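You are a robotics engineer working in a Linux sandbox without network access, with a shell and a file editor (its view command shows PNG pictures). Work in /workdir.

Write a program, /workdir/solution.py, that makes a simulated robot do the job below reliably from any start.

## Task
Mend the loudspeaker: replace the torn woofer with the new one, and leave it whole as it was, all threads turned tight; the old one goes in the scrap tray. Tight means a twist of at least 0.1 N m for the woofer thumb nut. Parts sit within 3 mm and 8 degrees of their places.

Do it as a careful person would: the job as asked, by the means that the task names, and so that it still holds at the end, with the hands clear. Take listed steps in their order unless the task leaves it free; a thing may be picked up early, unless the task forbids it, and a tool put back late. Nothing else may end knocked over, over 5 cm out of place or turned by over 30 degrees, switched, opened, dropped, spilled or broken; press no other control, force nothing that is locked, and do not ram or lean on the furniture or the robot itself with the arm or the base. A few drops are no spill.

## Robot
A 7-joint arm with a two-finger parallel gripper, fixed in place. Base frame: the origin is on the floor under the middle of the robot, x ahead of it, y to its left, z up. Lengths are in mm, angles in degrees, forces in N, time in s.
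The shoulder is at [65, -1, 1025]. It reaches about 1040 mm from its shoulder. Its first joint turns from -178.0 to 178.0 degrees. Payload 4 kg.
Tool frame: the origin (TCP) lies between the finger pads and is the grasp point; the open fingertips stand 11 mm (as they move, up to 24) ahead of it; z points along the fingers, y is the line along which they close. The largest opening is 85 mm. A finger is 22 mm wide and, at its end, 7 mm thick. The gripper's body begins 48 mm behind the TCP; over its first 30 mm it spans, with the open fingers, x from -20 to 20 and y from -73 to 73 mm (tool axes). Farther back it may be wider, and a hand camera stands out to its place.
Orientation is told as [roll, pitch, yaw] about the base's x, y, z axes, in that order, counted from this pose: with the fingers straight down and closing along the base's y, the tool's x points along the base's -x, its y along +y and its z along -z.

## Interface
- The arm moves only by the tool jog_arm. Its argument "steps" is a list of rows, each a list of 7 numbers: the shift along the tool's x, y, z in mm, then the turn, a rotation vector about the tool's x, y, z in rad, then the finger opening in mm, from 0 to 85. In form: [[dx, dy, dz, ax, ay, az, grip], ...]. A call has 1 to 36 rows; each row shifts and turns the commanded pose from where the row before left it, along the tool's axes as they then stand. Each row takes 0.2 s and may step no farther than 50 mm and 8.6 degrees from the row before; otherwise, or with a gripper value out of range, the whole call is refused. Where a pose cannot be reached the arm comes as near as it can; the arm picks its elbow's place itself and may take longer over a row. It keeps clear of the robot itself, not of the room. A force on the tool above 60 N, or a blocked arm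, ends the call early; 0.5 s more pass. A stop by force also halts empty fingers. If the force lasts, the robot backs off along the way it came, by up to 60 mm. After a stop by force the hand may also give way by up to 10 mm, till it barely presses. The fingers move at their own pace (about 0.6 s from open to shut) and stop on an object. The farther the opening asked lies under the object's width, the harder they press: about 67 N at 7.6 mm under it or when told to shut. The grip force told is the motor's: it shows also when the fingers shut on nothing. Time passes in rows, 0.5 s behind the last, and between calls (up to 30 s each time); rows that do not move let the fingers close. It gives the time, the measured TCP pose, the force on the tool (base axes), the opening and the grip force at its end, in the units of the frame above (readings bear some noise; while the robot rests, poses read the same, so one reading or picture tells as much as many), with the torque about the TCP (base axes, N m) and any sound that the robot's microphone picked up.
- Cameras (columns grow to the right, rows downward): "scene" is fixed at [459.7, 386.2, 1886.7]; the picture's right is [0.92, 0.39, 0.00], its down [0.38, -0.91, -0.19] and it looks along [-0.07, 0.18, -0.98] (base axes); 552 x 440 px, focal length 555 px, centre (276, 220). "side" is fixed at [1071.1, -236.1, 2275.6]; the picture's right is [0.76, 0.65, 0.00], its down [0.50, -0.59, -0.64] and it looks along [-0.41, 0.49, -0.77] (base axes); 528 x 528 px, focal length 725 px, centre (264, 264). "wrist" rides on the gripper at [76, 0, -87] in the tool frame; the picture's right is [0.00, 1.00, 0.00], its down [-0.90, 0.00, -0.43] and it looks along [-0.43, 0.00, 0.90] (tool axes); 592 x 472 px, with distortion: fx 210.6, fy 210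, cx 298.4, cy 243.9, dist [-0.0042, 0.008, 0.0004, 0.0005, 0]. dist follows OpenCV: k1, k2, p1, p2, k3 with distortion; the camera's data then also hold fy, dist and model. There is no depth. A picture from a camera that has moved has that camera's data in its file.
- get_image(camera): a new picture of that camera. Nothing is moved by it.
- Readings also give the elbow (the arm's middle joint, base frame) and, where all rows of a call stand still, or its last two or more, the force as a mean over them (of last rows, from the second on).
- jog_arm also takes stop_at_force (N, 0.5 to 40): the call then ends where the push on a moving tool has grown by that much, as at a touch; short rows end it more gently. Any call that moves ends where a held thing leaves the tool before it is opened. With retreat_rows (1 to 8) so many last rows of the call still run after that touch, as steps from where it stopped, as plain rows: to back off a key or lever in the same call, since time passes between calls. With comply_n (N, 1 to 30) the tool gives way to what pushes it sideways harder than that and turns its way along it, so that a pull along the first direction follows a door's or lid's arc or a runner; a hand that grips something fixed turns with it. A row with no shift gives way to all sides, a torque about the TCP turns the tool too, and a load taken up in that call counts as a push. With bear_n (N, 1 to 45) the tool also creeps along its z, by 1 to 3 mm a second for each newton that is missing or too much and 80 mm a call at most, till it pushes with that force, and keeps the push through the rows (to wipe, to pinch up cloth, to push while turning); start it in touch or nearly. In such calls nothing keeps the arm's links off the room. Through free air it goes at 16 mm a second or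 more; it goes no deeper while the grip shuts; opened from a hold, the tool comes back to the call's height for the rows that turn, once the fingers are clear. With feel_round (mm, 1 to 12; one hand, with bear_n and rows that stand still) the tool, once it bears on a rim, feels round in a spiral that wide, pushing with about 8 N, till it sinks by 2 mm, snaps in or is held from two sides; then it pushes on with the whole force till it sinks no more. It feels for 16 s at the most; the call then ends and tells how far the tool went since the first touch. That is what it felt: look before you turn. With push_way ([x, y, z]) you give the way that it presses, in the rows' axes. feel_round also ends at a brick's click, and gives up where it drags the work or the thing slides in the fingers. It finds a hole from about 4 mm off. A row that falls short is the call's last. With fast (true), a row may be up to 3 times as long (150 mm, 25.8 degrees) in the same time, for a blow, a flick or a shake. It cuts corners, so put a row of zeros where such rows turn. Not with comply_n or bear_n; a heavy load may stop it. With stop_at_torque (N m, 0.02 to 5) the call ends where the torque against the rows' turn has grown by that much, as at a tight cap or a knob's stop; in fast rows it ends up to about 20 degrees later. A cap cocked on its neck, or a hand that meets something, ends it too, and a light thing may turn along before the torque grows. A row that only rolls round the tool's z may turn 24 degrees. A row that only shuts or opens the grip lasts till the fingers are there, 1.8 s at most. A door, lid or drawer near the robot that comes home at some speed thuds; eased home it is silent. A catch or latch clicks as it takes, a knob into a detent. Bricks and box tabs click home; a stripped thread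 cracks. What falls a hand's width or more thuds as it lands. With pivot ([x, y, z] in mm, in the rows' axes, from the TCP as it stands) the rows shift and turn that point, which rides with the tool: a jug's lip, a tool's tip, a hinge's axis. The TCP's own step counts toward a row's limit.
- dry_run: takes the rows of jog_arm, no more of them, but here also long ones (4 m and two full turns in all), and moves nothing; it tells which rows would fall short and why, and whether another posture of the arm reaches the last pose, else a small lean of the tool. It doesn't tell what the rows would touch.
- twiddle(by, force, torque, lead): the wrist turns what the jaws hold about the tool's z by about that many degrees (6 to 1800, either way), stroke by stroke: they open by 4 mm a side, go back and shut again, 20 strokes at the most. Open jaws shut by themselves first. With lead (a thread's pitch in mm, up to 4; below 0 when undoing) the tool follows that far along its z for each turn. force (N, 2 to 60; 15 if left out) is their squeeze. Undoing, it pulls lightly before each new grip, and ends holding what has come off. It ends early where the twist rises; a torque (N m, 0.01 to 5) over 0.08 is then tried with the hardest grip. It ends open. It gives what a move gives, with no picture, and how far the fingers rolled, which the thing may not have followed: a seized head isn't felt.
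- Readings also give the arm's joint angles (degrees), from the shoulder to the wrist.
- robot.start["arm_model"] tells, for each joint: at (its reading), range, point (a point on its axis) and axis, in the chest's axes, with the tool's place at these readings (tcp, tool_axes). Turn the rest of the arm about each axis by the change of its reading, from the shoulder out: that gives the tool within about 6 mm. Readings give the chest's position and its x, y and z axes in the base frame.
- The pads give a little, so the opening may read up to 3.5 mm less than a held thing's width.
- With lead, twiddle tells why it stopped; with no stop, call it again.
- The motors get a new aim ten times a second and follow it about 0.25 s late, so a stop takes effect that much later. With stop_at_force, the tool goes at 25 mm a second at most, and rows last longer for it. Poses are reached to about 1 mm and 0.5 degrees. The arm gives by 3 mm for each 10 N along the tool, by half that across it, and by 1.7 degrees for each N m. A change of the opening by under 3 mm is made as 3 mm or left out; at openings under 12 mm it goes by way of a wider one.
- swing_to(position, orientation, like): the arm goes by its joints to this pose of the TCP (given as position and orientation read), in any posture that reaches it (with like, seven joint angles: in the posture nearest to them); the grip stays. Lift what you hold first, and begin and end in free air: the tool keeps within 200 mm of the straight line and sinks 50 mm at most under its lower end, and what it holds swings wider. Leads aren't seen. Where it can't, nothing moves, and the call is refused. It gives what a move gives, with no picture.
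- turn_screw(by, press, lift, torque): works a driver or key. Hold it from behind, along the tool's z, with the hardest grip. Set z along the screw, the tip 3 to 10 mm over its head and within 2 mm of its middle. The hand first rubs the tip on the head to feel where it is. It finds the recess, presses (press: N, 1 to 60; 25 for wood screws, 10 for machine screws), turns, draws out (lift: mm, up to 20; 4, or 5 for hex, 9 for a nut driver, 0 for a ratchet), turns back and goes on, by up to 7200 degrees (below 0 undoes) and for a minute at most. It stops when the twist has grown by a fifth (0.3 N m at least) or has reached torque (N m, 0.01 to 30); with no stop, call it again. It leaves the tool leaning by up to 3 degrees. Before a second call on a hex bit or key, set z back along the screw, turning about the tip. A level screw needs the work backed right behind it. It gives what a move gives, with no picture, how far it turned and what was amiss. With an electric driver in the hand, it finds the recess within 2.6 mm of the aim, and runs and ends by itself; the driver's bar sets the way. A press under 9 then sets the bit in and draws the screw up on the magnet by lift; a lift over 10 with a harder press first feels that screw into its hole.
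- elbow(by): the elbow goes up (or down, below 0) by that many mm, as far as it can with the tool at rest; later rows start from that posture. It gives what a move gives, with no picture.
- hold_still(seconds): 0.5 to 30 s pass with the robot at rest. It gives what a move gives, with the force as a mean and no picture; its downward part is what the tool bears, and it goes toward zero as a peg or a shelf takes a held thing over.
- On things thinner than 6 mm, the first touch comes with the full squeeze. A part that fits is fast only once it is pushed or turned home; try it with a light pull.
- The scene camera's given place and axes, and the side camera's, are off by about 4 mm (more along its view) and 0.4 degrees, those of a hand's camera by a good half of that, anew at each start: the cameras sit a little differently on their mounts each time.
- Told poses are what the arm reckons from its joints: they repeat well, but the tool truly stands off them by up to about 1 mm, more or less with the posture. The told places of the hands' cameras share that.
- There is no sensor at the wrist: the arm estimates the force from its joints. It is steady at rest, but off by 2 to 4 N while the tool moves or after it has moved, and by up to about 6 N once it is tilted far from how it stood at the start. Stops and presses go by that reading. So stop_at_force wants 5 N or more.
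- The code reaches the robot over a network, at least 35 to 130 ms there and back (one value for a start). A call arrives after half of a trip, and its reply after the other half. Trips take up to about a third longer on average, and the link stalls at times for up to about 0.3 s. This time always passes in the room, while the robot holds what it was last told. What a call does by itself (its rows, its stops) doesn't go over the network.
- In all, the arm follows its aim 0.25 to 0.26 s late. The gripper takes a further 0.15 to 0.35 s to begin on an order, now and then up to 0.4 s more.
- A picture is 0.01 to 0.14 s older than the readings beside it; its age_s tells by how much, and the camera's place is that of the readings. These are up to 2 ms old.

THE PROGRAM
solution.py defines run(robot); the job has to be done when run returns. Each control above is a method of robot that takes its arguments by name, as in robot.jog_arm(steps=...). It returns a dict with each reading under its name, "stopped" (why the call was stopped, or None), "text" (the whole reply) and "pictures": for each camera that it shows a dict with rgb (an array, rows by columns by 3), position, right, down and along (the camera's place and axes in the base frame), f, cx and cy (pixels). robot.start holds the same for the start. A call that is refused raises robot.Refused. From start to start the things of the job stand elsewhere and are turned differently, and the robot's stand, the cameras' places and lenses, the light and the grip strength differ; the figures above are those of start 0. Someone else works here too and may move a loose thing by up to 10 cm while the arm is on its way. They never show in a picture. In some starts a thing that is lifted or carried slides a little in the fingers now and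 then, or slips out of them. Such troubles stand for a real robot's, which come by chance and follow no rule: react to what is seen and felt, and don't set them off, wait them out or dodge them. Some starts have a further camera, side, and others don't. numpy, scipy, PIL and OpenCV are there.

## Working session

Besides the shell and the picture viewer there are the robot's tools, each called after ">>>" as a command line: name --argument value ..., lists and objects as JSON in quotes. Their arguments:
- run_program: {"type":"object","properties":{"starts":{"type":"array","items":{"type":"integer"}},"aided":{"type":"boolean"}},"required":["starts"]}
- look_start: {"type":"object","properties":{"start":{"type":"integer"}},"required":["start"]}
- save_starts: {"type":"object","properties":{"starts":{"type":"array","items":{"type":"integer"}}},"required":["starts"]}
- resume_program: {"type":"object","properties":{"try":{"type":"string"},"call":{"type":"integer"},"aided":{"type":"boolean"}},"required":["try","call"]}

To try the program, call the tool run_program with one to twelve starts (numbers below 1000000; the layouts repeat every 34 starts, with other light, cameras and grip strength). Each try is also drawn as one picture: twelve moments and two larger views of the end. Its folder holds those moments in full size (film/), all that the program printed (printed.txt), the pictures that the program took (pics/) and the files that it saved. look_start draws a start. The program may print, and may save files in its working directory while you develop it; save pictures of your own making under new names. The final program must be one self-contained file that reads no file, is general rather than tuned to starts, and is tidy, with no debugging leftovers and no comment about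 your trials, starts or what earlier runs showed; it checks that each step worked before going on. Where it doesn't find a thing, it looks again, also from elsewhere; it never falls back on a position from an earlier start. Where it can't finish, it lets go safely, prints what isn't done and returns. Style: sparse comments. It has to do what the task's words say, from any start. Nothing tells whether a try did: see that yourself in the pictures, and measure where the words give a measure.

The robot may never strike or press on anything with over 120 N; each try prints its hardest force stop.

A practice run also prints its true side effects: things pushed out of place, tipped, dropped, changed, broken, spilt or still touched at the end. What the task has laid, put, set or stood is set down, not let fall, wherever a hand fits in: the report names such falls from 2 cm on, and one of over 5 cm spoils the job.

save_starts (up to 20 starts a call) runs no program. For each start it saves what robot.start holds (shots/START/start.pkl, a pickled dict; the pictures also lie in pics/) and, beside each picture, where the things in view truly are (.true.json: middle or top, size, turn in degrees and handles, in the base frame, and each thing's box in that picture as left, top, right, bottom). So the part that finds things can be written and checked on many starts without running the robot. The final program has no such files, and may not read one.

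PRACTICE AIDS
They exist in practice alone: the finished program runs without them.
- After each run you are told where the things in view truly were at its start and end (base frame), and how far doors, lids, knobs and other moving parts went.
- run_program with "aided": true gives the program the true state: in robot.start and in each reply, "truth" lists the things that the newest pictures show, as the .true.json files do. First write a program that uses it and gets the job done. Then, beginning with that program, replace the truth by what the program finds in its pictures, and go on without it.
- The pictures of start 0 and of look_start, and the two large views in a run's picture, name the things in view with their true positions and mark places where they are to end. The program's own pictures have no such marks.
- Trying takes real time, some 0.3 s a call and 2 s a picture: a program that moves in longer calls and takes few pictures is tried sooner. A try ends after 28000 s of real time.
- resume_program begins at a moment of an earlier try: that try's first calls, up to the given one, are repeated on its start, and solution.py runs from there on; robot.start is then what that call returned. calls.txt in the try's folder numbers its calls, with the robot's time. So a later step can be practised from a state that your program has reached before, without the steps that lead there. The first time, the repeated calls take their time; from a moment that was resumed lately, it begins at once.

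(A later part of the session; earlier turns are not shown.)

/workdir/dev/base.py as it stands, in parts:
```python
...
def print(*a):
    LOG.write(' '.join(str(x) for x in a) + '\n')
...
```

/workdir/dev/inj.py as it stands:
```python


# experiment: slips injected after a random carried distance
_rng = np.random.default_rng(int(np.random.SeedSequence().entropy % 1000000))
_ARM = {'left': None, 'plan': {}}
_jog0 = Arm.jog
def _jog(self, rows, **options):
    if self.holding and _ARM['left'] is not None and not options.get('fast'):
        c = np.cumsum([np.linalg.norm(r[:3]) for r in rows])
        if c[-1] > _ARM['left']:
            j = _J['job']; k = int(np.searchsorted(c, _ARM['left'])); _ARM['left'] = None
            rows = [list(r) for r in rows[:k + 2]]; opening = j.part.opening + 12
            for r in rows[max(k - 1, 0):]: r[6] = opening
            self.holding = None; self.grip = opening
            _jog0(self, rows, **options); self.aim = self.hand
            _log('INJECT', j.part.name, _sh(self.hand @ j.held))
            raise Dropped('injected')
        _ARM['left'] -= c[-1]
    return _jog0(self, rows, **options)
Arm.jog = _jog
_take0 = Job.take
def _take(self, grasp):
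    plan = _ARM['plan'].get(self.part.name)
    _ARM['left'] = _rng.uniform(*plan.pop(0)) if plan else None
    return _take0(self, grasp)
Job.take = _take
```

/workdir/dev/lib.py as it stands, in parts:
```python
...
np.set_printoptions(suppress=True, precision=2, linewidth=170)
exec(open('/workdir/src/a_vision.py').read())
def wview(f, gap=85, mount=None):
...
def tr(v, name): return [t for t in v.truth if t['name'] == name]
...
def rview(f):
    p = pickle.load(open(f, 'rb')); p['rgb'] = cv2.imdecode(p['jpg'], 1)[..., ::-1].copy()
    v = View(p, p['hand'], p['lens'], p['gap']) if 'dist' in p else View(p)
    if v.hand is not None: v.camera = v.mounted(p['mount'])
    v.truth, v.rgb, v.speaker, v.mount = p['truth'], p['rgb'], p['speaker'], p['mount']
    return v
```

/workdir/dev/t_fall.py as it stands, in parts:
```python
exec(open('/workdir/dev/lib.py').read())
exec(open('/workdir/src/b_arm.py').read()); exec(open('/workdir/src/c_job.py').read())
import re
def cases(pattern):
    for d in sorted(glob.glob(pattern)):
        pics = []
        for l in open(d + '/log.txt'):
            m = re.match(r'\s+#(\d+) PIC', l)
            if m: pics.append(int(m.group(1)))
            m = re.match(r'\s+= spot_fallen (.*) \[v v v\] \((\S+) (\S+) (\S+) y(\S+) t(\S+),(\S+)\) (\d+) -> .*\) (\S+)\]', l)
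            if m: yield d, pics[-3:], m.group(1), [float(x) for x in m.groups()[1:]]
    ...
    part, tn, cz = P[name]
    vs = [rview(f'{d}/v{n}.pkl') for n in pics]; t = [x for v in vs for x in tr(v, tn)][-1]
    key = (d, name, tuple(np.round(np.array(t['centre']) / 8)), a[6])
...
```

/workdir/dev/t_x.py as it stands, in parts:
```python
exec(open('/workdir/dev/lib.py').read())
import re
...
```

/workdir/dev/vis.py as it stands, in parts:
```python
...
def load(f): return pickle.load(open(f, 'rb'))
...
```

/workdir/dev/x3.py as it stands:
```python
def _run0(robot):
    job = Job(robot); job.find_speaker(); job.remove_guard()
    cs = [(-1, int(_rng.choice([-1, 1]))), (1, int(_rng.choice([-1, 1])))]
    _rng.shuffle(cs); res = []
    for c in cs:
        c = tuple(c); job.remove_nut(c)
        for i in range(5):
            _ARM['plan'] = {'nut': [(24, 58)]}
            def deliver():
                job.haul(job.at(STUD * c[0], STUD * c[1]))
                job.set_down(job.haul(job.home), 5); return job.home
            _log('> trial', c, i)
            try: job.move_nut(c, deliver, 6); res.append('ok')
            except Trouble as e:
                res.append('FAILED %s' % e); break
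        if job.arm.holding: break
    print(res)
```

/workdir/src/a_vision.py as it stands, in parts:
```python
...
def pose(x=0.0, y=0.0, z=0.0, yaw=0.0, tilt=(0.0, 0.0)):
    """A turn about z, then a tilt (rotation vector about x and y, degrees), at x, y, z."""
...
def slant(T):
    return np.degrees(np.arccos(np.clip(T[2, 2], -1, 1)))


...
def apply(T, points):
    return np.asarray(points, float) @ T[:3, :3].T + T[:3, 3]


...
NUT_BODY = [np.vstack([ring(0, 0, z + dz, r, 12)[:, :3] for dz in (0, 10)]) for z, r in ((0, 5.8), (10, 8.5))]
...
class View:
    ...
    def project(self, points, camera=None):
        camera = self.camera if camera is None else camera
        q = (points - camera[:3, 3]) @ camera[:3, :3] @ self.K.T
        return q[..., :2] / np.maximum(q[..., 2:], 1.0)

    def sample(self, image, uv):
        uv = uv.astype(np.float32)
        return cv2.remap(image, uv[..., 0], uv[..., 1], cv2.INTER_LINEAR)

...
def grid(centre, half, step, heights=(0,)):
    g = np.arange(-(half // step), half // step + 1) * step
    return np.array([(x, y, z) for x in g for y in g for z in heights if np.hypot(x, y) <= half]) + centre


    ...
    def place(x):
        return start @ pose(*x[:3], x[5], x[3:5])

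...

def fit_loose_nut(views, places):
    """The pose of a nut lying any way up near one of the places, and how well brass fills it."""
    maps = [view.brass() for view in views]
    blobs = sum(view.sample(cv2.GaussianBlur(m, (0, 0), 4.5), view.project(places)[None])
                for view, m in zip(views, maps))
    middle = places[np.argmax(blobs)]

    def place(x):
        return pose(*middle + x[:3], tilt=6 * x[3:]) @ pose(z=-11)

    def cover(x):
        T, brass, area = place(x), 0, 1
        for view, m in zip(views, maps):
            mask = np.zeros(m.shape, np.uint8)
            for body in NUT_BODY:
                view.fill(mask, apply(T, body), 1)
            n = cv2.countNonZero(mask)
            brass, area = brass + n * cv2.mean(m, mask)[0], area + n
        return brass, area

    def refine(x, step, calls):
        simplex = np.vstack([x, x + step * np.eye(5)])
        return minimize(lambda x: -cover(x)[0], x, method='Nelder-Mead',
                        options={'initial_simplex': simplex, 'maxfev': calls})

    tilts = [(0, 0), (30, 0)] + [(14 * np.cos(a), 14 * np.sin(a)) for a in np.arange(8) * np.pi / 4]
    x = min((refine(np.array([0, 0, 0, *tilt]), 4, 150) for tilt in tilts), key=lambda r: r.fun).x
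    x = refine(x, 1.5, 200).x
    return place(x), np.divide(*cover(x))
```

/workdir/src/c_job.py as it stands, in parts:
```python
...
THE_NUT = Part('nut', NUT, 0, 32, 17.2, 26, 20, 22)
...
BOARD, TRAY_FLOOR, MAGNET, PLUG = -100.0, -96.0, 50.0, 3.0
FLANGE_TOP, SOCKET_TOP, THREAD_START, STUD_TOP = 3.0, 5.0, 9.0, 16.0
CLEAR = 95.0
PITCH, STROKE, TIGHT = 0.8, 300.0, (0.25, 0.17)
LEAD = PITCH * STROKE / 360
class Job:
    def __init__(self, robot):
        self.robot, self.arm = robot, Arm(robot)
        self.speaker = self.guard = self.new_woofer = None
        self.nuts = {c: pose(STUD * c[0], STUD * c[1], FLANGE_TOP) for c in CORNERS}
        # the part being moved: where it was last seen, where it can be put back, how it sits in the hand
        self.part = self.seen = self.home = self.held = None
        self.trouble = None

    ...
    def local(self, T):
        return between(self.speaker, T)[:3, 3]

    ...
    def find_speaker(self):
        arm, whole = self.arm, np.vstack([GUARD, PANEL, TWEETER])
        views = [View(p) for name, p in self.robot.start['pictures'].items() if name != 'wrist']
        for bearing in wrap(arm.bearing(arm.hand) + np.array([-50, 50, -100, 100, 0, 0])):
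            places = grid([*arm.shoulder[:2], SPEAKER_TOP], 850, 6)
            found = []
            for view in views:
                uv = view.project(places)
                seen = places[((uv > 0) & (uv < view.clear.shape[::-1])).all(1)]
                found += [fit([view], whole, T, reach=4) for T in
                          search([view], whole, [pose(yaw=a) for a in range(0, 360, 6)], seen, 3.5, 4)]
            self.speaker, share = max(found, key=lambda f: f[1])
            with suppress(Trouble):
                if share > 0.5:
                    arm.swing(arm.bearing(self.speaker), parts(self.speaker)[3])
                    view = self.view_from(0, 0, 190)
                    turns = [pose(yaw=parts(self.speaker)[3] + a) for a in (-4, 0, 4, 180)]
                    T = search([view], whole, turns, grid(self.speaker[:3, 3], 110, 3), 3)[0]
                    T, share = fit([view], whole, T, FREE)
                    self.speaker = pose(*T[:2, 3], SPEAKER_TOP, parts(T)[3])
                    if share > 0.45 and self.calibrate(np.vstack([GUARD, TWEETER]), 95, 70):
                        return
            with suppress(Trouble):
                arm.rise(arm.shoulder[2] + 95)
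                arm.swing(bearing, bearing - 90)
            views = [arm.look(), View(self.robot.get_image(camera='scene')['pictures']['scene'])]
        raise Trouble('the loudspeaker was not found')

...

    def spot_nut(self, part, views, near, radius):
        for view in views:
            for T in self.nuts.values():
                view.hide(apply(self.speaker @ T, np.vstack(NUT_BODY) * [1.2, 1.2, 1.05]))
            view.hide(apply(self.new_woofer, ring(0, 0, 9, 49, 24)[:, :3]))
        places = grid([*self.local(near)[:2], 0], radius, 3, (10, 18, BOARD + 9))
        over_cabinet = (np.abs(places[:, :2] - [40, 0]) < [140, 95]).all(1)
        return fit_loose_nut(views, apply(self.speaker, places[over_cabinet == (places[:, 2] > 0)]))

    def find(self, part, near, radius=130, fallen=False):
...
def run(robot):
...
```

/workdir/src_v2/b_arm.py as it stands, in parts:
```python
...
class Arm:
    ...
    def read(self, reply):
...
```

>>> run_program --starts '[20,21,22,23,24,25,27,31]' --aided true

```text
start 20: the program ran to its end; ended at 1496 s after 894 calls; force stops 0; side effects: none; picture: runs/021_start20/film.png
truly, at the start (base frame, mm): new woofer middle [27.0, 548.0, 790.0], turned 38.0 degrees; woofer thumb nut middle [223.0, 483.0, 872.0], turned 0.0 degrees; woofer thumb nut middle [223.0, 587.0, 872.0], turned 0.0 degrees; woofer thumb nut middle [327.0, 483.0, 872.0], turned 0.0 degrees; woofer thumb nut middle [327.0, 587.0, 872.0], turned 0.0 degrees; speaker guard middle [275.0, 535.0, 878.0], turned 0.0 degrees; torn woofer middle [275.0, 535.0, 840.0], turned 0.0 degrees; scrap tray top [580.0, 550.0, 763.0], turned 0.0 degrees
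truly, at the end (base frame, mm): new woofer middle [27.0, 548.0, 790.0], turned 38.0 degrees; woofer thumb nut middle [223.0, 483.0, 872.0], turned 0.0 degrees; woofer thumb nut middle [195.0, 577.0, 869.0], turned 42.0 degrees; woofer thumb nut middle [327.0, 483.0, 872.0], turned 0.0 degrees; woofer thumb nut middle [354.0, 576.0, 869.0], turned -169.0 degrees; speaker guard middle [-170.0, 479.0, 774.0], turned 0.0 degrees; torn woofer middle [275.0, 535.0, 840.0], turned 0.0 degrees; scrap tray top [580.0, 550.0, 763.0], turned 0.0 degrees; loudspeaker middle [315.0, 535.0, 816.0], turned 0.0 degrees; repair board middle [290.0, 515.0, 754.0], turned 0.0 degrees; scrap tray middle [580.0, 550.0, 771.0], turned 0.0 degrees; speaker leaflet middle [625.0, 728.0, 893.0], turned 0.0 degrees; pencil middle [75.0, 740.0, 753.0], turned 0.0 degrees; pencil middle [51.0, 740.0, 753.0], turned 0.0 degrees; heavy stapler lever middle [215.0, 937.0, 954.0], turned to -0.0 degrees (shut 0.0, open 32.0); pencil middle [27.0, 740.0, 753.0], turned 0.0 degrees
truly, parts that move: heavy stapler lever turns from 0 (shut) to 32 (open) degrees: -0 at the start, -0 to -0 on the way, -0 at the end; label printer print key slides from 0 (shut) to 3 (open) mm: -0 at the start, -0 to -0 on the way, -0 at the end; postal scale tare key slides from 0 (shut) to 3 (open) mm: -0 at the start, -0 to -0 on the way, -0 at the end; postal scale power key slides from 0 (shut) to 3 (open) mm: -0 at the start, -0 to -0 on the way, -0 at the end; hole punch lever turns from 0 (shut) to 34 (open) degrees: -0 at the start, -0 to -0 on the way, -0 at the end; hole punch chad tray slides from 0 (shut) to 120 (open) mm: 0 at the start, 0 to 0 on the way, 0 at the end
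['ok', 'ok', 'ok', 'ok', 'ok', 'ok', 'ok', 'ok', 'ok', 'ok']

start 21: the program ran to its end; ended at 1540 s after 899 calls; force stops 0; side effects: none; picture: runs/021_start21/film.png
truly, at the start (base frame, mm): new woofer middle [365.0, 424.0, 790.0], turned -71.0 degrees; woofer thumb nut middle [499.0, 325.0, 872.0], turned -45.0 degrees; woofer thumb nut middle [573.0, 399.0, 872.0], turned -45.0 degrees; woofer thumb nut middle [573.0, 252.0, 872.0], turned -45.0 degrees; woofer thumb nut middle [646.0, 325.0, 872.0], turned -45.0 degrees; speaker guard middle [573.0, 325.0, 878.0], turned -45.0 degrees; torn woofer middle [573.0, 325.0, 840.0], turned -45.0 degrees; scrap tray top [799.0, 120.0, 763.0], turned -45.0 degrees
truly, at the end (base frame, mm): new woofer middle [365.0, 424.0, 790.0], turned -71.0 degrees; woofer thumb nut middle [624.0, 196.0, 868.0], turned -121.0 degrees; woofer thumb nut middle [599.0, 240.0, 869.0], turned 25.0 degrees; woofer thumb nut middle [647.0, 325.0, 872.0], turned -45.0 degrees; speaker guard middle [240.0, 578.0, 774.0], turned -45.0 degrees; torn woofer middle [573.0, 325.0, 840.0], turned -45.0 degrees; scrap tray top [799.0, 120.0, 763.0], turned -45.0 degrees; loudspeaker middle [601.0, 297.0, 816.0], turned -45.0 degrees; repair board middle [569.0, 301.0, 754.0], turned -45.0 degrees; scrap tray middle [799.0, 120.0, 771.0], turned -45.0 degrees; speaker leaflet middle [957.0, 215.0, 893.0], turned -45.0 degrees
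truly, parts that move: heavy stapler lever turns from 0 (shut) to 32 (open) degrees: -0 at the start, -0 to -0 on the way, -0 at the end; label printer print key slides from 0 (shut) to 3 (open) mm: -0 at the start, -0 to -0 on the way, -0 at the end; postal scale tare key slides from 0 (shut) to 3 (open) mm: -0 at the start, -0 to -0 on the way, -0 at the end; postal scale power key slides from 0 (shut) to 3 (open) mm: -0 at the start, -0 to -0 on the way, -0 at the end
['ok', 'ok', 'ok', 'ok', 'ok', 'ok', 'FAILED the nut cannot be got at']

start 22: the program ran to its end; ended at 2100 s after 1267 calls; force stops 0; side effects: none; picture: runs/021_start22/film.png
truly, at the start (base frame, mm): new woofer middle [10.0, 427.0, 790.0], turned 118.0 degrees; woofer thumb nut middle [173.0, 433.0, 872.0], turned 0.0 degrees; woofer thumb nut middle [173.0, 537.0, 872.0], turned 0.0 degrees; woofer thumb nut middle [277.0, 433.0, 872.0], turned 0.0 degrees; woofer thumb nut middle [277.0, 537.0, 872.0], turned 0.0 degrees; speaker guard middle [225.0, 485.0, 878.0], turned 0.0 degrees; torn woofer middle [225.0, 485.0, 840.0], turned 0.0 degrees; scrap tray top [530.0, 500.0, 763.0], turned 0.0 degrees; label cassette middle [-120.0, 670.0, 774.0], turned 0.0 degrees
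truly, at the end (base frame, mm): new woofer middle [10.0, 427.0, 790.0], turned 118.0 degrees; woofer thumb nut middle [146.0, 443.0, 869.0], turned 41.0 degrees; woofer thumb nut middle [173.0, 537.0, 872.0], turned 0.0 degrees; woofer thumb nut middle [277.0, 433.0, 872.0], turned 0.0 degrees; woofer thumb nut middle [305.0, 526.0, 869.0], turned -82.0 degrees; speaker guard middle [-185.0, 428.0, 774.0], turned 0.0 degrees; torn woofer middle [225.0, 485.0, 840.0], turned 0.0 degrees; scrap tray top [530.0, 500.0, 763.0], turned 0.0 degrees; loudspeaker middle [265.0, 485.0, 816.0], turned 0.0 degrees; repair board middle [240.0, 465.0, 754.0], turned 0.0 degrees; pencil middle [25.0, 690.0, 753.0], turned 0.0 degrees; pencil middle [1.0, 690.0, 753.0], turned 0.0 degrees; pencil middle [-23.0, 690.0, 753.0], turned 0.0 degrees; pencil middle [-47.0, 690.0, 753.0], turned 0.0 degrees; label cassette middle [-120.0, 670.0, 774.0], turned 0.0 degrees; scrap tray middle [530.0, 500.0, 771.0], turned 0.0 degrees
truly, parts that move: heavy stapler lever turns from 0 (shut) to 32 (open) degrees: -0 at the start, -0 to -0 on the way, -0 at the end; label printer print key slides from 0 (shut) to 3 (open) mm: -0 at the start, -0 to -0 on the way, -0 at the end; postal scale tare key slides from 0 (shut) to 3 (open) mm: -0 at the start, -0 to -0 on the way, -0 at the end; hole punch lever turns from 0 (shut) to 34 (open) degrees: -0 at the start, -0 to -0 on the way, -0 at the end; hole punch chad tray slides from 0 (shut) to 120 (open) mm: 0 at the start, 0 to 0 on the way, 0 at the end
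['ok', 'ok', 'ok', 'ok', 'ok', 'ok', 'ok', 'ok', 'ok', 'ok']

start 23: the program ran to its end; ended at 1328 s after 779 calls; force stops 0; side effects: none; picture: runs/021_start23/film.png
truly, at the start (base frame, mm): new woofer middle [87.0, 522.0, 790.0], turned -61.0 degrees; woofer thumb nut middle [273.0, 483.0, 872.0], turned 0.0 degrees; woofer thumb nut middle [273.0, 587.0, 872.0], turned 0.0 degrees; woofer thumb nut middle [377.0, 483.0, 872.0], turned 0.0 degrees; woofer thumb nut middle [377.0, 587.0, 872.0], turned 0.0 degrees; speaker guard middle [325.0, 535.0, 878.0], turned 0.0 degrees; torn woofer middle [325.0, 535.0, 840.0], turned 0.0 degrees; scrap tray top [630.0, 550.0, 763.0], turned 0.0 degrees
truly, at the end (base frame, mm): new woofer middle [87.0, 522.0, 790.0], turned -61.0 degrees; woofer thumb nut middle [273.0, 483.0, 872.0], turned 0.0 degrees; woofer thumb nut middle [246.0, 576.0, 869.0], turned 153.0 degrees; woofer thumb nut middle [452.0, 482.0, 868.0], turned -105.0 degrees; woofer thumb nut middle [377.0, 587.0, 872.0], turned 0.0 degrees; speaker guard middle [-109.0, 479.0, 774.0], turned 0.0 degrees; torn woofer middle [325.0, 535.0, 840.0], turned 0.0 degrees; scrap tray top [630.0, 550.0, 763.0], turned 0.0 degrees; loudspeaker middle [365.0, 535.0, 816.0], turned 0.0 degrees; repair board middle [340.0, 515.0, 754.0], turned 0.0 degrees; pencil middle [125.0, 740.0, 753.0], turned 0.0 degrees; pencil middle [101.0, 740.0, 753.0], turned 0.0 degrees; pencil middle [77.0, 740.0, 753.0], turned 0.0 degrees; pencil middle [53.0, 740.0, 753.0], turned 0.0 degrees; label cassette middle [-20.0, 720.0, 774.0], turned 0.0 degrees; heavy stapler lever middle [265.0, 937.0, 954.0], turned to -0.0 degrees (shut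 0.0, open 32.0)
truly, parts that move: heavy stapler lever turns from 0 (shut) to 32 (open) degrees: -0 at the start, -0 to -0 on the way, -0 at the end; label printer print key slides from 0 (shut) to 3 (open) mm: -0 at the start, -0 to -0 on the way, -0 at the end; postal scale tare key slides from 0 (shut) to 3 (open) mm: -0 at the start, -0 to -0 on the way, -0 at the end
['FAILED the nut cannot be got at', 'ok', 'ok', 'ok', 'ok', 'ok']

start 24: the program ran to its end; ended at 1814 s after 1052 calls; force stops 0; side effects: none; picture: runs/021_start24/film.png
truly, at the start (base frame, mm): new woofer middle [416.0, 463.0, 790.0], turned 154.0 degrees; woofer thumb nut middle [464.0, 290.0, 872.0], turned -45.0 degrees; woofer thumb nut middle [537.0, 364.0, 872.0], turned -45.0 degrees; woofer thumb nut middle [537.0, 216.0, 872.0], turned -45.0 degrees; woofer thumb nut middle [611.0, 290.0, 872.0], turned -45.0 degrees; speaker guard middle [537.0, 290.0, 878.0], turned -45.0 degrees; torn woofer middle [537.0, 290.0, 840.0], turned -45.0 degrees; scrap tray top [764.0, 85.0, 763.0], turned -45.0 degrees
truly, at the end (base frame, mm): new woofer middle [416.0, 463.0, 790.0], turned 154.0 degrees; woofer thumb nut middle [464.0, 290.0, 872.0], turned -44.0 degrees; woofer thumb nut middle [510.0, 377.0, 869.0], turned -30.0 degrees; woofer thumb nut middle [537.0, 217.0, 872.0], turned -44.0 degrees; woofer thumb nut middle [591.0, 261.0, 871.0], turned -115.0 degrees; speaker guard middle [211.0, 536.0, 774.0], turned -45.0 degrees; torn woofer middle [537.0, 290.0, 840.0], turned -45.0 degrees; scrap tray top [764.0, 85.0, 763.0], turned -45.0 degrees; loudspeaker middle [566.0, 262.0, 816.0], turned -45.0 degrees; repair board middle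 [534.0, 265.0, 754.0], turned -45.0 degrees; scrap tray middle [764.0, 85.0, 771.0], turned -45.0 degrees; pencil middle [541.0, 576.0, 753.0], turned -45.0 degrees; pencil middle [524.0, 593.0, 753.0], turned -45.0 degrees; pencil middle [507.0, 610.0, 753.0], turned -45.0 degrees; speaker leaflet middle [922.0, 179.0, 893.0], turned -45.0 degrees; pencil middle [490.0, 627.0, 753.0], turned -45.0 degrees
truly, parts that move: heavy stapler lever turns from 0 (shut) to 32 (open) degrees: -0 at the start, -0 to -0 on the way, -0 at the end; label printer print key slides from 0 (shut) to 3 (open) mm: -0 at the start, -0 to -0 on the way, -0 at the end; postal scale tare key slides from 0 (shut) to 3 (open) mm: -0 at the start, -0 to -0 on the way, -0 at the end; postal scale power key slides from 0 (shut) to 3 (open) mm: -0 at the start, -0 to -0 on the way, -0 at the end; hole punch lever turns from 0 (shut) to 34 (open) degrees: -0 at the start, -0 to -0 on the way, -0 at the end; hole punch chad tray slides from 0 (shut) to 120 (open) mm: 0 at the start, 0 to 0 on the way, 0 at the end
['ok', 'ok', 'ok', 'ok', 'ok', 'ok', 'ok', 'ok', 'FAILED the nut cannot be got at']

start 25: the program ran to its end; ended at 1655 s after 981 calls; force stops 0; side effects: none; picture: runs/021_start25/film.png
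truly, at the start (base frame, mm): new woofer middle [293.0, 354.0, 790.0], turned 97.0 degrees; woofer thumb nut middle [428.0, 255.0, 872.0], turned -45.0 degrees; woofer thumb nut middle [502.0, 328.0, 872.0], turned -45.0 degrees; woofer thumb nut middle [502.0, 181.0, 872.0], turned -45.0 degrees; woofer thumb nut middle [576.0, 255.0, 872.0], turned -45.0 degrees; speaker guard middle [502.0, 255.0, 878.0], turned -45.0 degrees; torn woofer middle [502.0, 255.0, 840.0], turned -45.0 degrees; scrap tray top [728.0, 50.0, 763.0], turned -45.0 degrees; loudspeaker middle [530.0, 226.0, 816.0], turned -45.0 degrees; repair board middle [498.0, 230.0, 754.0], turned -45.0 degrees
truly, at the end (base frame, mm): new woofer middle [293.0, 353.0, 790.0], turned 97.0 degrees; woofer thumb nut middle [400.0, 366.0, 769.0], turned -116.0 degrees; woofer thumb nut middle [502.0, 328.0, 872.0], turned -45.0 degrees; woofer thumb nut middle [502.0, 180.0, 872.0], turned -45.0 degrees; woofer thumb nut middle [588.0, 226.0, 869.0], turned -48.0 degrees; speaker guard middle [171.0, 510.0, 774.0], turned -46.0 degrees; torn woofer middle [502.0, 254.0, 840.0], turned -45.0 degrees; scrap tray top [728.0, 49.0, 763.0], turned -45.0 degrees; loudspeaker middle [531.0, 226.0, 816.0], turned -45.0 degrees; repair board middle [499.0, 230.0, 754.0], turned -45.0 degrees; scrap tray middle [728.0, 49.0, 771.0], turned -45.0 degrees; speaker leaflet middle [886.0, 144.0, 893.0], turned -45.0 degrees; pencil middle [506.0, 541.0, 753.0], turned -45.0 degrees; pencil middle [489.0, 558.0, 753.0], turned -45.0 degrees; heavy stapler lever middle [744.0, 581.0, 954.0], turned to -0.0 degrees (shut 0.0, open 32.0); pencil middle [472.0, 575.0, 753.0], turned -45.0 degrees
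truly, parts that move: heavy stapler lever turns from 0 (shut) to 32 (open) degrees: -0 at the start, -0 to -0 on the way, -0 at the end; label printer print key slides from 0 (shut) to 3 (open) mm: -0 at the start, -0 to -0 on the way, -0 at the end; postal scale tare key slides from 0 (shut) to 3 (open) mm: -0 at the start, -0 to -0 on the way, -0 at the end; hole punch lever turns from 0 (shut) to 34 (open) degrees: -0 at the start, -0 to -0 on the way, -0 at the end; hole punch chad tray slides from 0 (shut) to 120 (open) mm: 0 at the start, 0 to 0 on the way, 0 at the end
['ok', 'ok', 'FAILED the nut cannot be got at', 'ok', 'ok', 'ok', 'ok', 'ok']

start 27: the program ran to its end; ended at 1055 s after 591 calls; force stops 0; side effects: spk guard is still touched; picture: runs/021_start27/film.png
truly, at the start (base frame, mm): new woofer middle [720.0, -14.0, 790.0], turned 77.0 degrees; woofer thumb nut middle [583.0, -173.0, 872.0], turned -90.0 degrees; woofer thumb nut middle [687.0, -173.0, 872.0], turned -90.0 degrees; woofer thumb nut middle [583.0, -277.0, 872.0], turned -90.0 degrees; woofer thumb nut middle [687.0, -277.0, 872.0], turned -90.0 degrees; speaker guard middle [635.0, -225.0, 878.0], turned -90.0 degrees; torn woofer middle [635.0, -225.0, 840.0], turned -90.0 degrees; scrap tray top [650.0, -530.0, 763.0], turned -90.0 degrees; loudspeaker middle [635.0, -265.0, 816.0], turned -90.0 degrees
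truly, at the end (base frame, mm): new woofer middle [720.0, -14.0, 790.0], turned 77.0 degrees; woofer thumb nut middle [623.0, -209.0, 857.0], turned -37.0 degrees; woofer thumb nut middle [686.0, -174.0, 872.0], turned -90.0 degrees; woofer thumb nut middle [579.0, -352.0, 868.0], turned -9.0 degrees; woofer thumb nut middle [687.0, -278.0, 872.0], turned -90.0 degrees; speaker guard middle [589.0, 195.0, 774.0], turned -90.0 degrees; torn woofer middle [635.0, -226.0, 840.0], turned -90.0 degrees; scrap tray top [650.0, -530.0, 763.0], turned -90.0 degrees; loudspeaker middle [635.0, -266.0, 816.0], turned -90.0 degrees; repair board middle [615.0, -240.0, 754.0], turned -90.0 degrees; pencil middle [840.0, -25.0, 753.0], turned -90.0 degrees; pencil middle [840.0, -1.0, 753.0], turned -90.0 degrees; pencil middle [840.0, 23.0, 753.0], turned -90.0 degrees; pencil middle [840.0, 47.0, 753.0], turned -90.0 degrees; scrap tray middle [650.0, -530.0, 771.0], turned -90.0 degrees; label cassette middle [820.0, 120.0, 774.0], turned -90.0 degrees
truly, parts that move: heavy stapler lever turns from 0 (shut) to 32 (open) degrees: -0 at the start, -0 to -0 on the way, -0 at the end; label printer print key slides from 0 (shut) to 3 (open) mm: -0 at the start, -0 to -0 on the way, -0 at the end; postal scale tare key slides from 0 (shut) to 3 (open) mm: -0 at the start, -0 to -0 on the way, -0 at the end
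['FAILED the nut cannot be got at', 'ok', 'FAILED the arm was stopped on its way']

start 31: the program ran to its end; ended at 1359 s after 748 calls; force stops 0; side effects: none; picture: runs/021_start31/film.png
truly, at the start (base frame, mm): new woofer middle [-7.0, 580.0, 790.0], turned 5.0 degrees; woofer thumb nut middle [123.0, 433.0, 872.0], turned 0.0 degrees; woofer thumb nut middle [123.0, 537.0, 872.0], turned 0.0 degrees; woofer thumb nut middle [227.0, 433.0, 872.0], turned 0.0 degrees; woofer thumb nut middle [227.0, 537.0, 872.0], turned 0.0 degrees; speaker guard middle [175.0, 485.0, 878.0], turned 0.0 degrees; torn woofer middle [175.0, 485.0, 840.0], turned 0.0 degrees; scrap tray top [480.0, 500.0, 763.0], turned 0.0 degrees; loudspeaker middle [215.0, 485.0, 816.0], turned 0.0 degrees; repair board middle [190.0, 465.0, 754.0], turned 0.0 degrees
truly, at the end (base frame, mm): new woofer middle [-7.0, 580.0, 790.0], turned 5.0 degrees; woofer thumb nut middle [54.0, 441.0, 768.0], turned 104.0 degrees; woofer thumb nut middle [123.0, 537.0, 872.0], turned 0.0 degrees; woofer thumb nut middle [227.0, 433.0, 872.0], turned 0.0 degrees; woofer thumb nut middle [255.0, 526.0, 869.0], turned -146.0 degrees; speaker guard middle [-215.0, 431.0, 774.0], turned 0.0 degrees; torn woofer middle [175.0, 485.0, 840.0], turned 0.0 degrees; scrap tray top [480.0, 500.0, 763.0], turned 0.0 degrees; loudspeaker middle [215.0, 485.0, 816.0], turned 0.0 degrees; repair board middle [190.0, 465.0, 754.0], turned 0.0 degrees; pencil middle [-25.0, 690.0, 753.0], turned 0.0 degrees; pencil middle [-49.0, 690.0, 753.0], turned 0.0 degrees; pencil middle [-73.0, 690.0, 753.0], turned 0.0 degrees; pencil middle [-97.0, 690.0, 753.0], turned 0.0 degrees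; label cassette middle [-170.0, 670.0, 774.0], turned 0.0 degrees; scrap tray middle [480.0, 500.0, 771.0], turned 0.0 degrees
truly, parts that move: heavy stapler lever turns from 0 (shut) to 32 (open) degrees: -0 at the start, -0 to -0 on the way, -0 at the end; label printer print key slides from 0 (shut) to 3 (open) mm: -0 at the start, -0 to -0 on the way, -0 at the end; postal scale tare key slides from 0 (shut) to 3 (open) mm: -0 at the start, -0 to -0 on the way, -0 at the end; postal scale power key slides from 0 (shut) to 3 (open) mm: -0 at the start, -0 to -0 on the way, -0 at the end; hole punch lever turns from 0 (shut) to 34 (open) degrees: -0 at the start, -0 to -0 on the way, -0 at the end; hole punch chad tray slides from 0 (shut) to 120 (open) mm: 0 at the start, 0 to 0 on the way, 0 at the end; adding machine zero key slides from 0 (shut) to 3 (open) mm: -0 at the start, -0 to -0 on the way, -0 at the end; adding machine total key slides from 0 (shut) to 3 (open) mm: -0 at the start, -0 to -0 on the way, -0 at the end
['ok', 'ok', 'ok', 'ok', 'ok', 'FAILED the nut cannot be got at']
```

```bash
cd /workdir && cp -r src src_v3 2>/dev/null
cat > dev/fails.py <<'EOF'
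import subprocess,sys,re
for s in sys.argv[2:]:
    t=subprocess.run(['python3','dev/dg.py',f'runs/{sys.argv[1]}_start{s}','> trial','5000'],capture_output=True,text=True).stdout
    for b in t.split('> trial')[1:]:
        if 'got at' in b or 'bring' in b or 'stopped on its way' in b or 'not found' in b:
            L=[l for l in b.split('\n') if 'Dropped inj' not in l]; i=next((k for k,l in enumerate(L) if 'INJECT' in l),0)
            print('==',s,' | '.join(re.sub(r' F \[.*?ez\d+','',l).replace('spot_nut','sn').replace('Trouble the nut','')[:110] for l in L[i:i+15]))
EOF
python3 dev/fails.py 021 21 23 24 25 27 31
```

```text
== 21 INJECT nut (-52.3 -52.7 20.1 y69.9 t0.1,0.1) | 660 TRUE nut(-72,-24,9)/90 | 665 TRUE nut(-52,52,13)/0 nut(53,51,13)/0 | 670 sn [(-73.8 -33.7 8.9 y44.9 t-83.5,4.1) 0.96] | 685 stand_up  | 690 TRUE nut(124,-57,9)/90 | 700 sn [(113.7 -58.9 9.0 y44.9 t-25.7,90.2) 0.92] | 716 stand_up  | 721 TRUE nut(127,-56,9)/90 | 726 TRUE nut(-52,52,13)/0 | 731 sn [(115.9 -57.5 8.8 y44.9 t-23.1,90.3) 0.89] | 747 stand_up  | 762 sn [(116.6 -57.5 9.5 y44.9 t-22.7,91.2) 0.88] | 778 stand_up  | 793 sn [(115.8 -57.4 9.0 y44.9 t-20.8,89.8) 0.88]
== 23 INJECT nut (51.9 -52.2 19.8 y-68.9 t-0.2,0.2) | 116 TRUE nut(90,-58,9)/90 | 126 sn [(78.8 -56.6 8.1 y-0.2 t9.9,87.4) 0.65] | 141 stand_up  | 146 TRUE nut(126,-53,9)/90 | 156 sn [(116.1 -50.4 8.2 y-0.2 t23.3,86.2) 0.82] | 171 stand_up  | 186 sn [(115.3 -50.1 7.8 y-0.2 t24.5,86.1) 0.82] | 201 stand_up  | 216 sn [(115.6 -50.8 8.1 y-0.2 t22.0,89.9) 0.82] | 232 stand_up  | 247 sn [(117.5 -50.0 8.0 y-0.2 t22.7,85.7) 0.83] | 262 stand_up  | 277 sn [(115.6 -50.1 7.9 y-0.2 t24.9,86.0) 0.82] | 292 stand_up 
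== 27 INJECT nut (52.5 -52.3 20.0 y-69.8 t0.0,-0.1) | 119 TRUE nut(82,-36,9)/90 | 129 sn [(71.4 -39.6 9.2 y89.9 t-31.8,80.7) 0.78] | 144 stand_up  | 149 TRUE nut(125,-55,9)/90 | 159 sn [(114.2 -52.9 10.5 y89.9 t15.9,90.1) 0.90] | 174 stand_up  | 189 sn [(115.5 -52.6 9.7 y89.9 t13.4,89.4) 0.89] | 205 stand_up  | 220 sn [(115.3 -51.2 9.8 y89.9 t19.7,86.6) 0.88] | 237 stand_up  | 252 sn [(115.1 -51.4 9.7 y89.9 t16.9,87.1) 0.89] | 267 stand_up  | 282 sn [(115.0 -52.5 10.6 y89.9 t16.8,88.0) 0.91] | 297 stand_up 
== 27 INJECT nut (-51.4 -52.3 19.6 y70.2 t0.0,0.1) | 507 TRUE nut(-86,-43,9)/90 | 517 sn [(-77.4 -43.0 5.9 y89.8 t-5.3,-68.1) 0.93] | 527 !  stand_up  could not be gripped | 532 TRUE nut(-80,-38,9)/90 | 542 sn [(-72.7 -32.7 12.0 y89.8 t51.6,-76.8) 0.86] | 558 stand_up  | 563 TRUE nut(-79,-38,10)/0 | 573 sn [(-80.7 -37.8 30.6 y89.8 t174.1,34.1) 0.85] | #586 jog 7 stop_at_force=12 t1045 (111.5 -56.0 38.0 y-85.9 t4.4,-54.8) ["row 7: changed by as much as was aske | 586 stand_up  | #588 jog 23  t1051 (-20.0 -44.5 93.3 y-87.1 t8.7,-111.8) ['the wrist leant on something, up to 70 N', 'hardest | #589 jog 36 stop_at_force=10 t1053 (-19.4 -43.6 92.7 y-89.4 t7.5,-111.7) ['the wrist leant on something, up to | #591 jog 1  t1055 (-43.6 -46.1 94.1 y-91.8 t5.3,-111.9) ['the wrist leant on something, up to 61 N', 'hardest  | 591 !  put_back Trouble the arm was stopped on its way
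== 31 INJECT nut (-52.1 -51.8 20.0 y69.9 t0.1,0.1) | 547 TRUE nut(-122,-44,-91)/90 | 557 sn [(-52.8 59.5 1.2 y0.1 t22.0,6.0) 0.00] | 567 sn [(-129.9 -43.9 -99.4 y0.1 t2.7,25.8) 0.35] | 577 sn [(-116.3 -35.0 -92.2 y0.1 t62.2,-53.2) 0.38] | 577 !  find  was not found | 591 sn [(-52.4 57.7 4.3 y0.1 t17.7,5.4) 0.00] | 601 sn [(-128.5 -45.3 -95.5 y0.1 t-2.1,22.0) 0.35] | 611 sn [(-128.7 -44.2 -97.0 y0.1 t3.4,25.3) 0.44] | 615 !  stand_up Trouble something is in the way of the hand | 629 sn [(-129.6 -47.6 -93.8 y0.1 t-19.4,43.2) 0.92] | 634 !  stand_up Trouble something is in the way of the hand | 648 sn [(-129.9 -47.7 -93.2 y0.1 t-21.4,47.6) 0.95] | 653 !  stand_up Trouble something is in the way of the hand | 667 sn [(-130.2 -45.5 -93.1 y0.1 t-10.3,52.3) 0.96]
```

```bash
cd /workdir && grep -E "^  #(12[7-9]|13[0-9]|15[7-9]|160) " runs/021_start23/log.txt | sed 's/ F \[.*j7/ j7/' | cut -c1-210; for s in 24 25; do n=$(grep -n "got at" runs/021_start$s/log.txt | head -1 | cut -d: -f1); c=$(head -$n runs/021_start$s/log.txt | grep "> trial" | tail -1); k=$(head -$n runs/021_start$s/log.txt | grep -n "INJECT" | tail -1 | cut -d: -f2 | cut -c1-50); echo "== $s"; python3 dev/dg.py runs/021_start$s "$k" 16 | sed 's/ F \[.*ez[0-9]*//; s/spot_nut/sn/' | cut -c1-100 | tr '\n' '|'; echo; done
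```

```text
  #127 dry every row is in reach
  #128 jog 1  t251 (50.7 -77.2 95.4 y-0.1 t-0.0,0.0) j7 14.3 ez1327 
  #129 jog 15  t255 (113.8 -61.1 94.2 y-96.3 t2.6,21.8) j7 -58.8 ez1230 
  #130 jog 4 stop_at_force=15 t257 (114.2 -60.7 59.2 y-96.2 t2.7,21.7) j7 -57.9 ez1225 
  #131 jog 1  t257 (108.9 -60.2 46.8 y-96.2 t2.7,21.7) j7 -58.1 ez1228 
  #132 jog 2  t258 (108.7 -60.0 46.7 y-96.2 t2.7,21.7) j7 -58.1 ez1228 
  #133 jog 6 stop_at_force=12 t260 (101.3 -59.2 27.8 y-96.2 t2.7,21.8) j7 -58.2 ez1228 
  #134 jog 1  t261 (101.4 -59.2 28.2 y-96.2 t2.7,21.7) j7 -58.2 ez1228 
  #135 dry every row is in reach
  #136 jog 2  t262 (101.3 -58.7 70.5 y-96.3 t2.5,21.9) j7 -59.0 ez1237 
  #137 jog 2  t263 (138.2 -56.6 69.1 y-104.6 t6.3,23.1) j7 -63.4 ez1209 
  #138 jog 7 stop_at_force=12 t265 (138.4 -57.3 36.5 y-104.6 t6.3,23.1) j7 -63.2 ez1202 
  #139 jog 15 stop_at_force=7.00 t268 (138.4 -56.9 28.2 y-104.6 t6.3,23.1) j7 -62.9 ez1198 ["stopped in row 12: the force on the tool changed by as much as was asked; the commanded pose now lies on the row's li
  #157 dry every row is in reach
  #158 jog 1  t300 (116.6 -75.5 94.9 y-0.2 t0.0,0.1) j7 25.4 ez1310 
  #159 jog 16  t303 (151.0 -59.6 94.5 y-105.0 t5.6,21.4) j7 -62.8 ez1200 
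  #160 jog 4 stop_at_force=15 t306 (150.3 -59.1 59.2 y-104.9 t5.6,21.4) j7 -61.6 ez1202 
== 24
INJECT nut (52.2 51.6 19.9 y70.4 t-0.0,-0.1)|863 TRUE nut(75,61,9)/90|868 TRUE nut(-51,-52,13)/0 nut(52,-53,13)/0|873 sn [(74.0 51.2 9.8 y44.9 t-95.7,4.3) 0.86]|888 stand_up |891 TRUE nut(126,-56,9)/90|901 sn [(115.2 -55.3 8.5 y44.9 t2.2,91.4) 0.88]|#912 jog 21  t1586 (95.2 17.2 75.6 y19.8 t43.0,33.9) ['row 19: the held thing left the tool|912 !  stand_up Dropped it slipped out of the fingers|917 TRUE nut(59,17,12)/90|927 sn [(68.4 20.5 12.2 y44.9 t29.6,-85.1) 0.83]|#936 jog 5 stop_at_force=12 t1627 (39.4 12.0 38.1 y109.0 t10.5,-30.1) ["row 5: changed by as much as|937 !  stand_up Trouble the nut could not be gripped|952 sn [(68.6 20.9 12.7 y44.9 t30.9,-84.0) 0.88]|#959 jog 5 stop_at_force=12 t1666 (40.0 10.3 38.1 y110.4 t11.0,-29.9) ["row 5: changed by as much as|960 !  stand_up Trouble the nut could not be gripped|
== 25
INJECT nut (-69.8 -45.2 20.2 y69.6 t-0.0,-0.0)|316 TRUE nut(-152,6,-90)/180|326 sn [(-153.3 0.6 -98.6 y45.2 t-22.6,11.5) 0.82]|331 !  stand_up Trouble something is in the way of the hand|345 sn [(-153.9 12.5 -100.2 y45.2 t29.0,10.0) 0.92]|350 !  stand_up Trouble something is in the way of the hand|364 sn [(-153.9 11.9 -100.4 y45.2 t25.6,9.9) 0.94]|369 !  stand_up Trouble something is in the way of the hand|383 sn [(-157.0 11.2 -99.5 y45.2 t23.9,23.7) 0.93]|388 !  stand_up Trouble something is in the way of the hand|402 sn [(-158.3 7.8 -97.8 y45.2 t6.8,30.4) 0.90]|407 !  stand_up Trouble something is in the way of the hand|421 sn [(-156.6 2.0 -99.5 y45.2 t-14.5,19.9) 0.96]|426 !  stand_up Trouble something is in the way of the hand|440 sn [(-152.3 13.1 -101.6 y45.2 t32.3,0.2) 0.93]|445 !  stand_up Trouble something is in the way of the hand|
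```

```bash
cd /workdir && python3 - <<'EOF'
def sub(path, a, b):
    s = open(path).read(); assert s.count(a) == 1, (path, a, s.count(a)); open(path, 'w').write(s.replace(a, b))
A, B, C = 'src/a_vision.py', 'src/b_arm.py', 'src/c_job.py'
sub(A, '''def fit_loose_nut(views, places):
    """The pose of a nut lying any way up near one of the places, and how well brass fills it."""
''', '''def fit_loose_nut(views, places):
    """The pose of a nut lying any way up on or a little over one of the places, and how well brass fills it."""
''')
sub(A, '''    blobs = sum(view.sample(cv2.GaussianBlur(m, (0, 0), 4.5), view.project(places)[None])
                for view, m in zip(views, maps))
    middle = places[np.argmax(blobs)]
''', '''    middles = np.vstack([places + [0, 0, 10], places + [0, 0, 18]])
    blobs = sum(view.sample(cv2.GaussianBlur(m, (0, 0), 4.5), view.project(middles).reshape(2, -1, 2))
                for view, m in zip(views, maps))
    middle, floor = middles[np.argmax(blobs)], places[np.argmax(blobs) % len(places), 2]
''')
sub(A, '''    def refine(x, step, calls):
        simplex = np.vstack([x, x + step * np.eye(5)])
        return minimize(lambda x: -cover(x)[0], x, method='Nelder-Mead',
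                        options={'initial_simplex': simplex, 'maxfev': calls})
''', '''    def cost(x):
        afloat = abs(apply(place(x), np.vstack(NUT_BODY))[:, 2].min() - floor)
        return -cover(x)[0] / (1 + 0.015 * afloat)

    def refine(x, step, calls):
        simplex = np.vstack([x, x + step * np.eye(5)])
        return minimize(cost, x, method='Nelder-Mead', options={'initial_simplex': simplex, 'maxfev': calls})
''')
sub(C, '''        places = grid([*self.local(near)[:2], 0], radius, 3, (10, 18, BOARD + 9))
        over_cabinet = (np.abs(places[:, :2] - [40, 0]) < [140, 95]).all(1)
        return fit_loose_nut(views, apply(self.speaker, places[over_cabinet == (places[:, 2] > 0)]))
''', '''        places = grid([*self.local(near)[:2], 0], radius, 3)
        places[(np.abs(places[:, :2] - CABINET_MIDDLE) > CABINET_HALF).any(1), 2] = BOARD
        return fit_loose_nut(views, apply(self.speaker, places))
''')
sub(C, "CLEAR = 95.0\n", "CABINET_MIDDLE, CABINET_HALF, SPARE_PLACE = (40, 0), (140, 95), (130, -55)\nCLEAR = 95.0\n")
EOF
cat > dev/t_nut2.py <<'EOF'
exec(open('/workdir/dev/lib.py').read())
exec(open('/workdir/src/b_arm.py').read()); exec(open('/workdir/src/c_job.py').read())
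import re
N = bad = was = 0; seen = set(); errs = []
for d in sorted(glob.glob(sys.argv[1])):
    pics = []
    for l in open(d + '/log.txt'):
        m = re.match(r'\s+#(\d+) PIC', l)
        if m: pics.append(int(m.group(1)))
        m = re.match(r'\s+= spot_nut nut \[v v v\] \((\S+) (\S+) (\S+) .*\) (\S+) -> \[\((\S+) (\S+) (\S+) y\S+ t(\S+),(\S+)\) (\S+)\]', l)
        if not m: continue
        a = [float(x) for x in m.groups()]
        vs = [rview(f'{d}/v{n}.pkl') for n in pics[-3:]]; sp = vs[0].speaker
        nuts = {tuple(np.round(np.array(t['centre']) / 4)): t for v in vs for t in tr(v, 'woofer thumb nut')}.values()
        t = min(nuts, key=lambda t: np.linalg.norm(apply(sp, a[4:7]) - t['centre']))
        key = (d, tuple(np.round(np.array(t['centre']) / 6)), t['tilt'] // 30, a[3])
        if key in seen or a[9] < .1: continue
        seen.add(key)
        j = Job.__new__(Job); j.speaker = sp; j.part = THE_NUT
        j.nuts = {i: pose(*apply(np.linalg.inv(sp), o['centre']) - [0, 0, 10]) for i, o in enumerate(nuts) if np.linalg.norm(np.subtract(o['centre'], t['centre'])) > 8}
        j.new_woofer = pickle.load(open(sorted(glob.glob(d + '/state*.pkl'), key=lambda f: int(re.findall(r'\d+', f)[-1]))[-1], 'rb'))['new_woofer']
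        T, q = j.spot_nut(THE_NUT, vs, sp @ pose(*a[:3]), a[3])
        e = np.linalg.norm(apply(T, [0, 0, 10]) - t['centre']); old = np.hypot(a[7], a[8]); old = min(old, 360 - old)
        N += 1; b = abs(slant(T) - t['tilt']) > 20 or e > 4; w = abs(old - t['tilt']) > 20; bad += b; was += w; errs.append(e)
        if b or w: print(d[5:], pics[-1], 'true', apply(np.linalg.inv(sp), t['centre']).round(), t['tilt'], 'tilt %d (was %d) err %.1f q %.2f' % (slant(T), old, e, q))
print(N, 'cases; bad', bad, 'was', was, 'median err %.1f' % np.median(errs))
EOF
python3 dev/t_nut2.py 'runs/021_start2[0-2]' > /tmp/f1.txt 2>&1 & python3 dev/t_nut2.py 'runs/021_start[23][3-71]' > /tmp/f2.txt 2>&1; wait; cat /tmp/f1.txt /tmp/f2.txt
```

```text
021_start20 643 true [100.  45.  10.] 180 tilt 175 (was 8) err 1.3 q 0.73
021_start20 681 true [76. 42. 10.] 180 tilt 178 (was 1) err 0.8 q 0.84
38 cases; bad 0 was 2 median err 1.1
021_start25 326 true [-152.    6.  -90.] 180 tilt 31 (was 25) err 2.4 q 0.83
021_start25 593 true [76. 15. 10.] 180 tilt 174 (was 11) err 1.0 q 0.73
021_start27 517 true [-86. -43.   9.] 90 tilt 68 (was 68) err 1.4 q 0.94
021_start27 573 true [-79. -38.  10.] 0 tilt 1 (was 177) err 2.1 q 0.88
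021_start31 567 true [-122.  -44.  -91.] 90 tilt 27 (was 25) err 5.0 q 0.35
021_start31 629 true [-122.  -44.  -91.] 90 tilt 116 (was 47) err 3.3 q 0.91
58 cases; bad 4 was 6 median err 1.0
```

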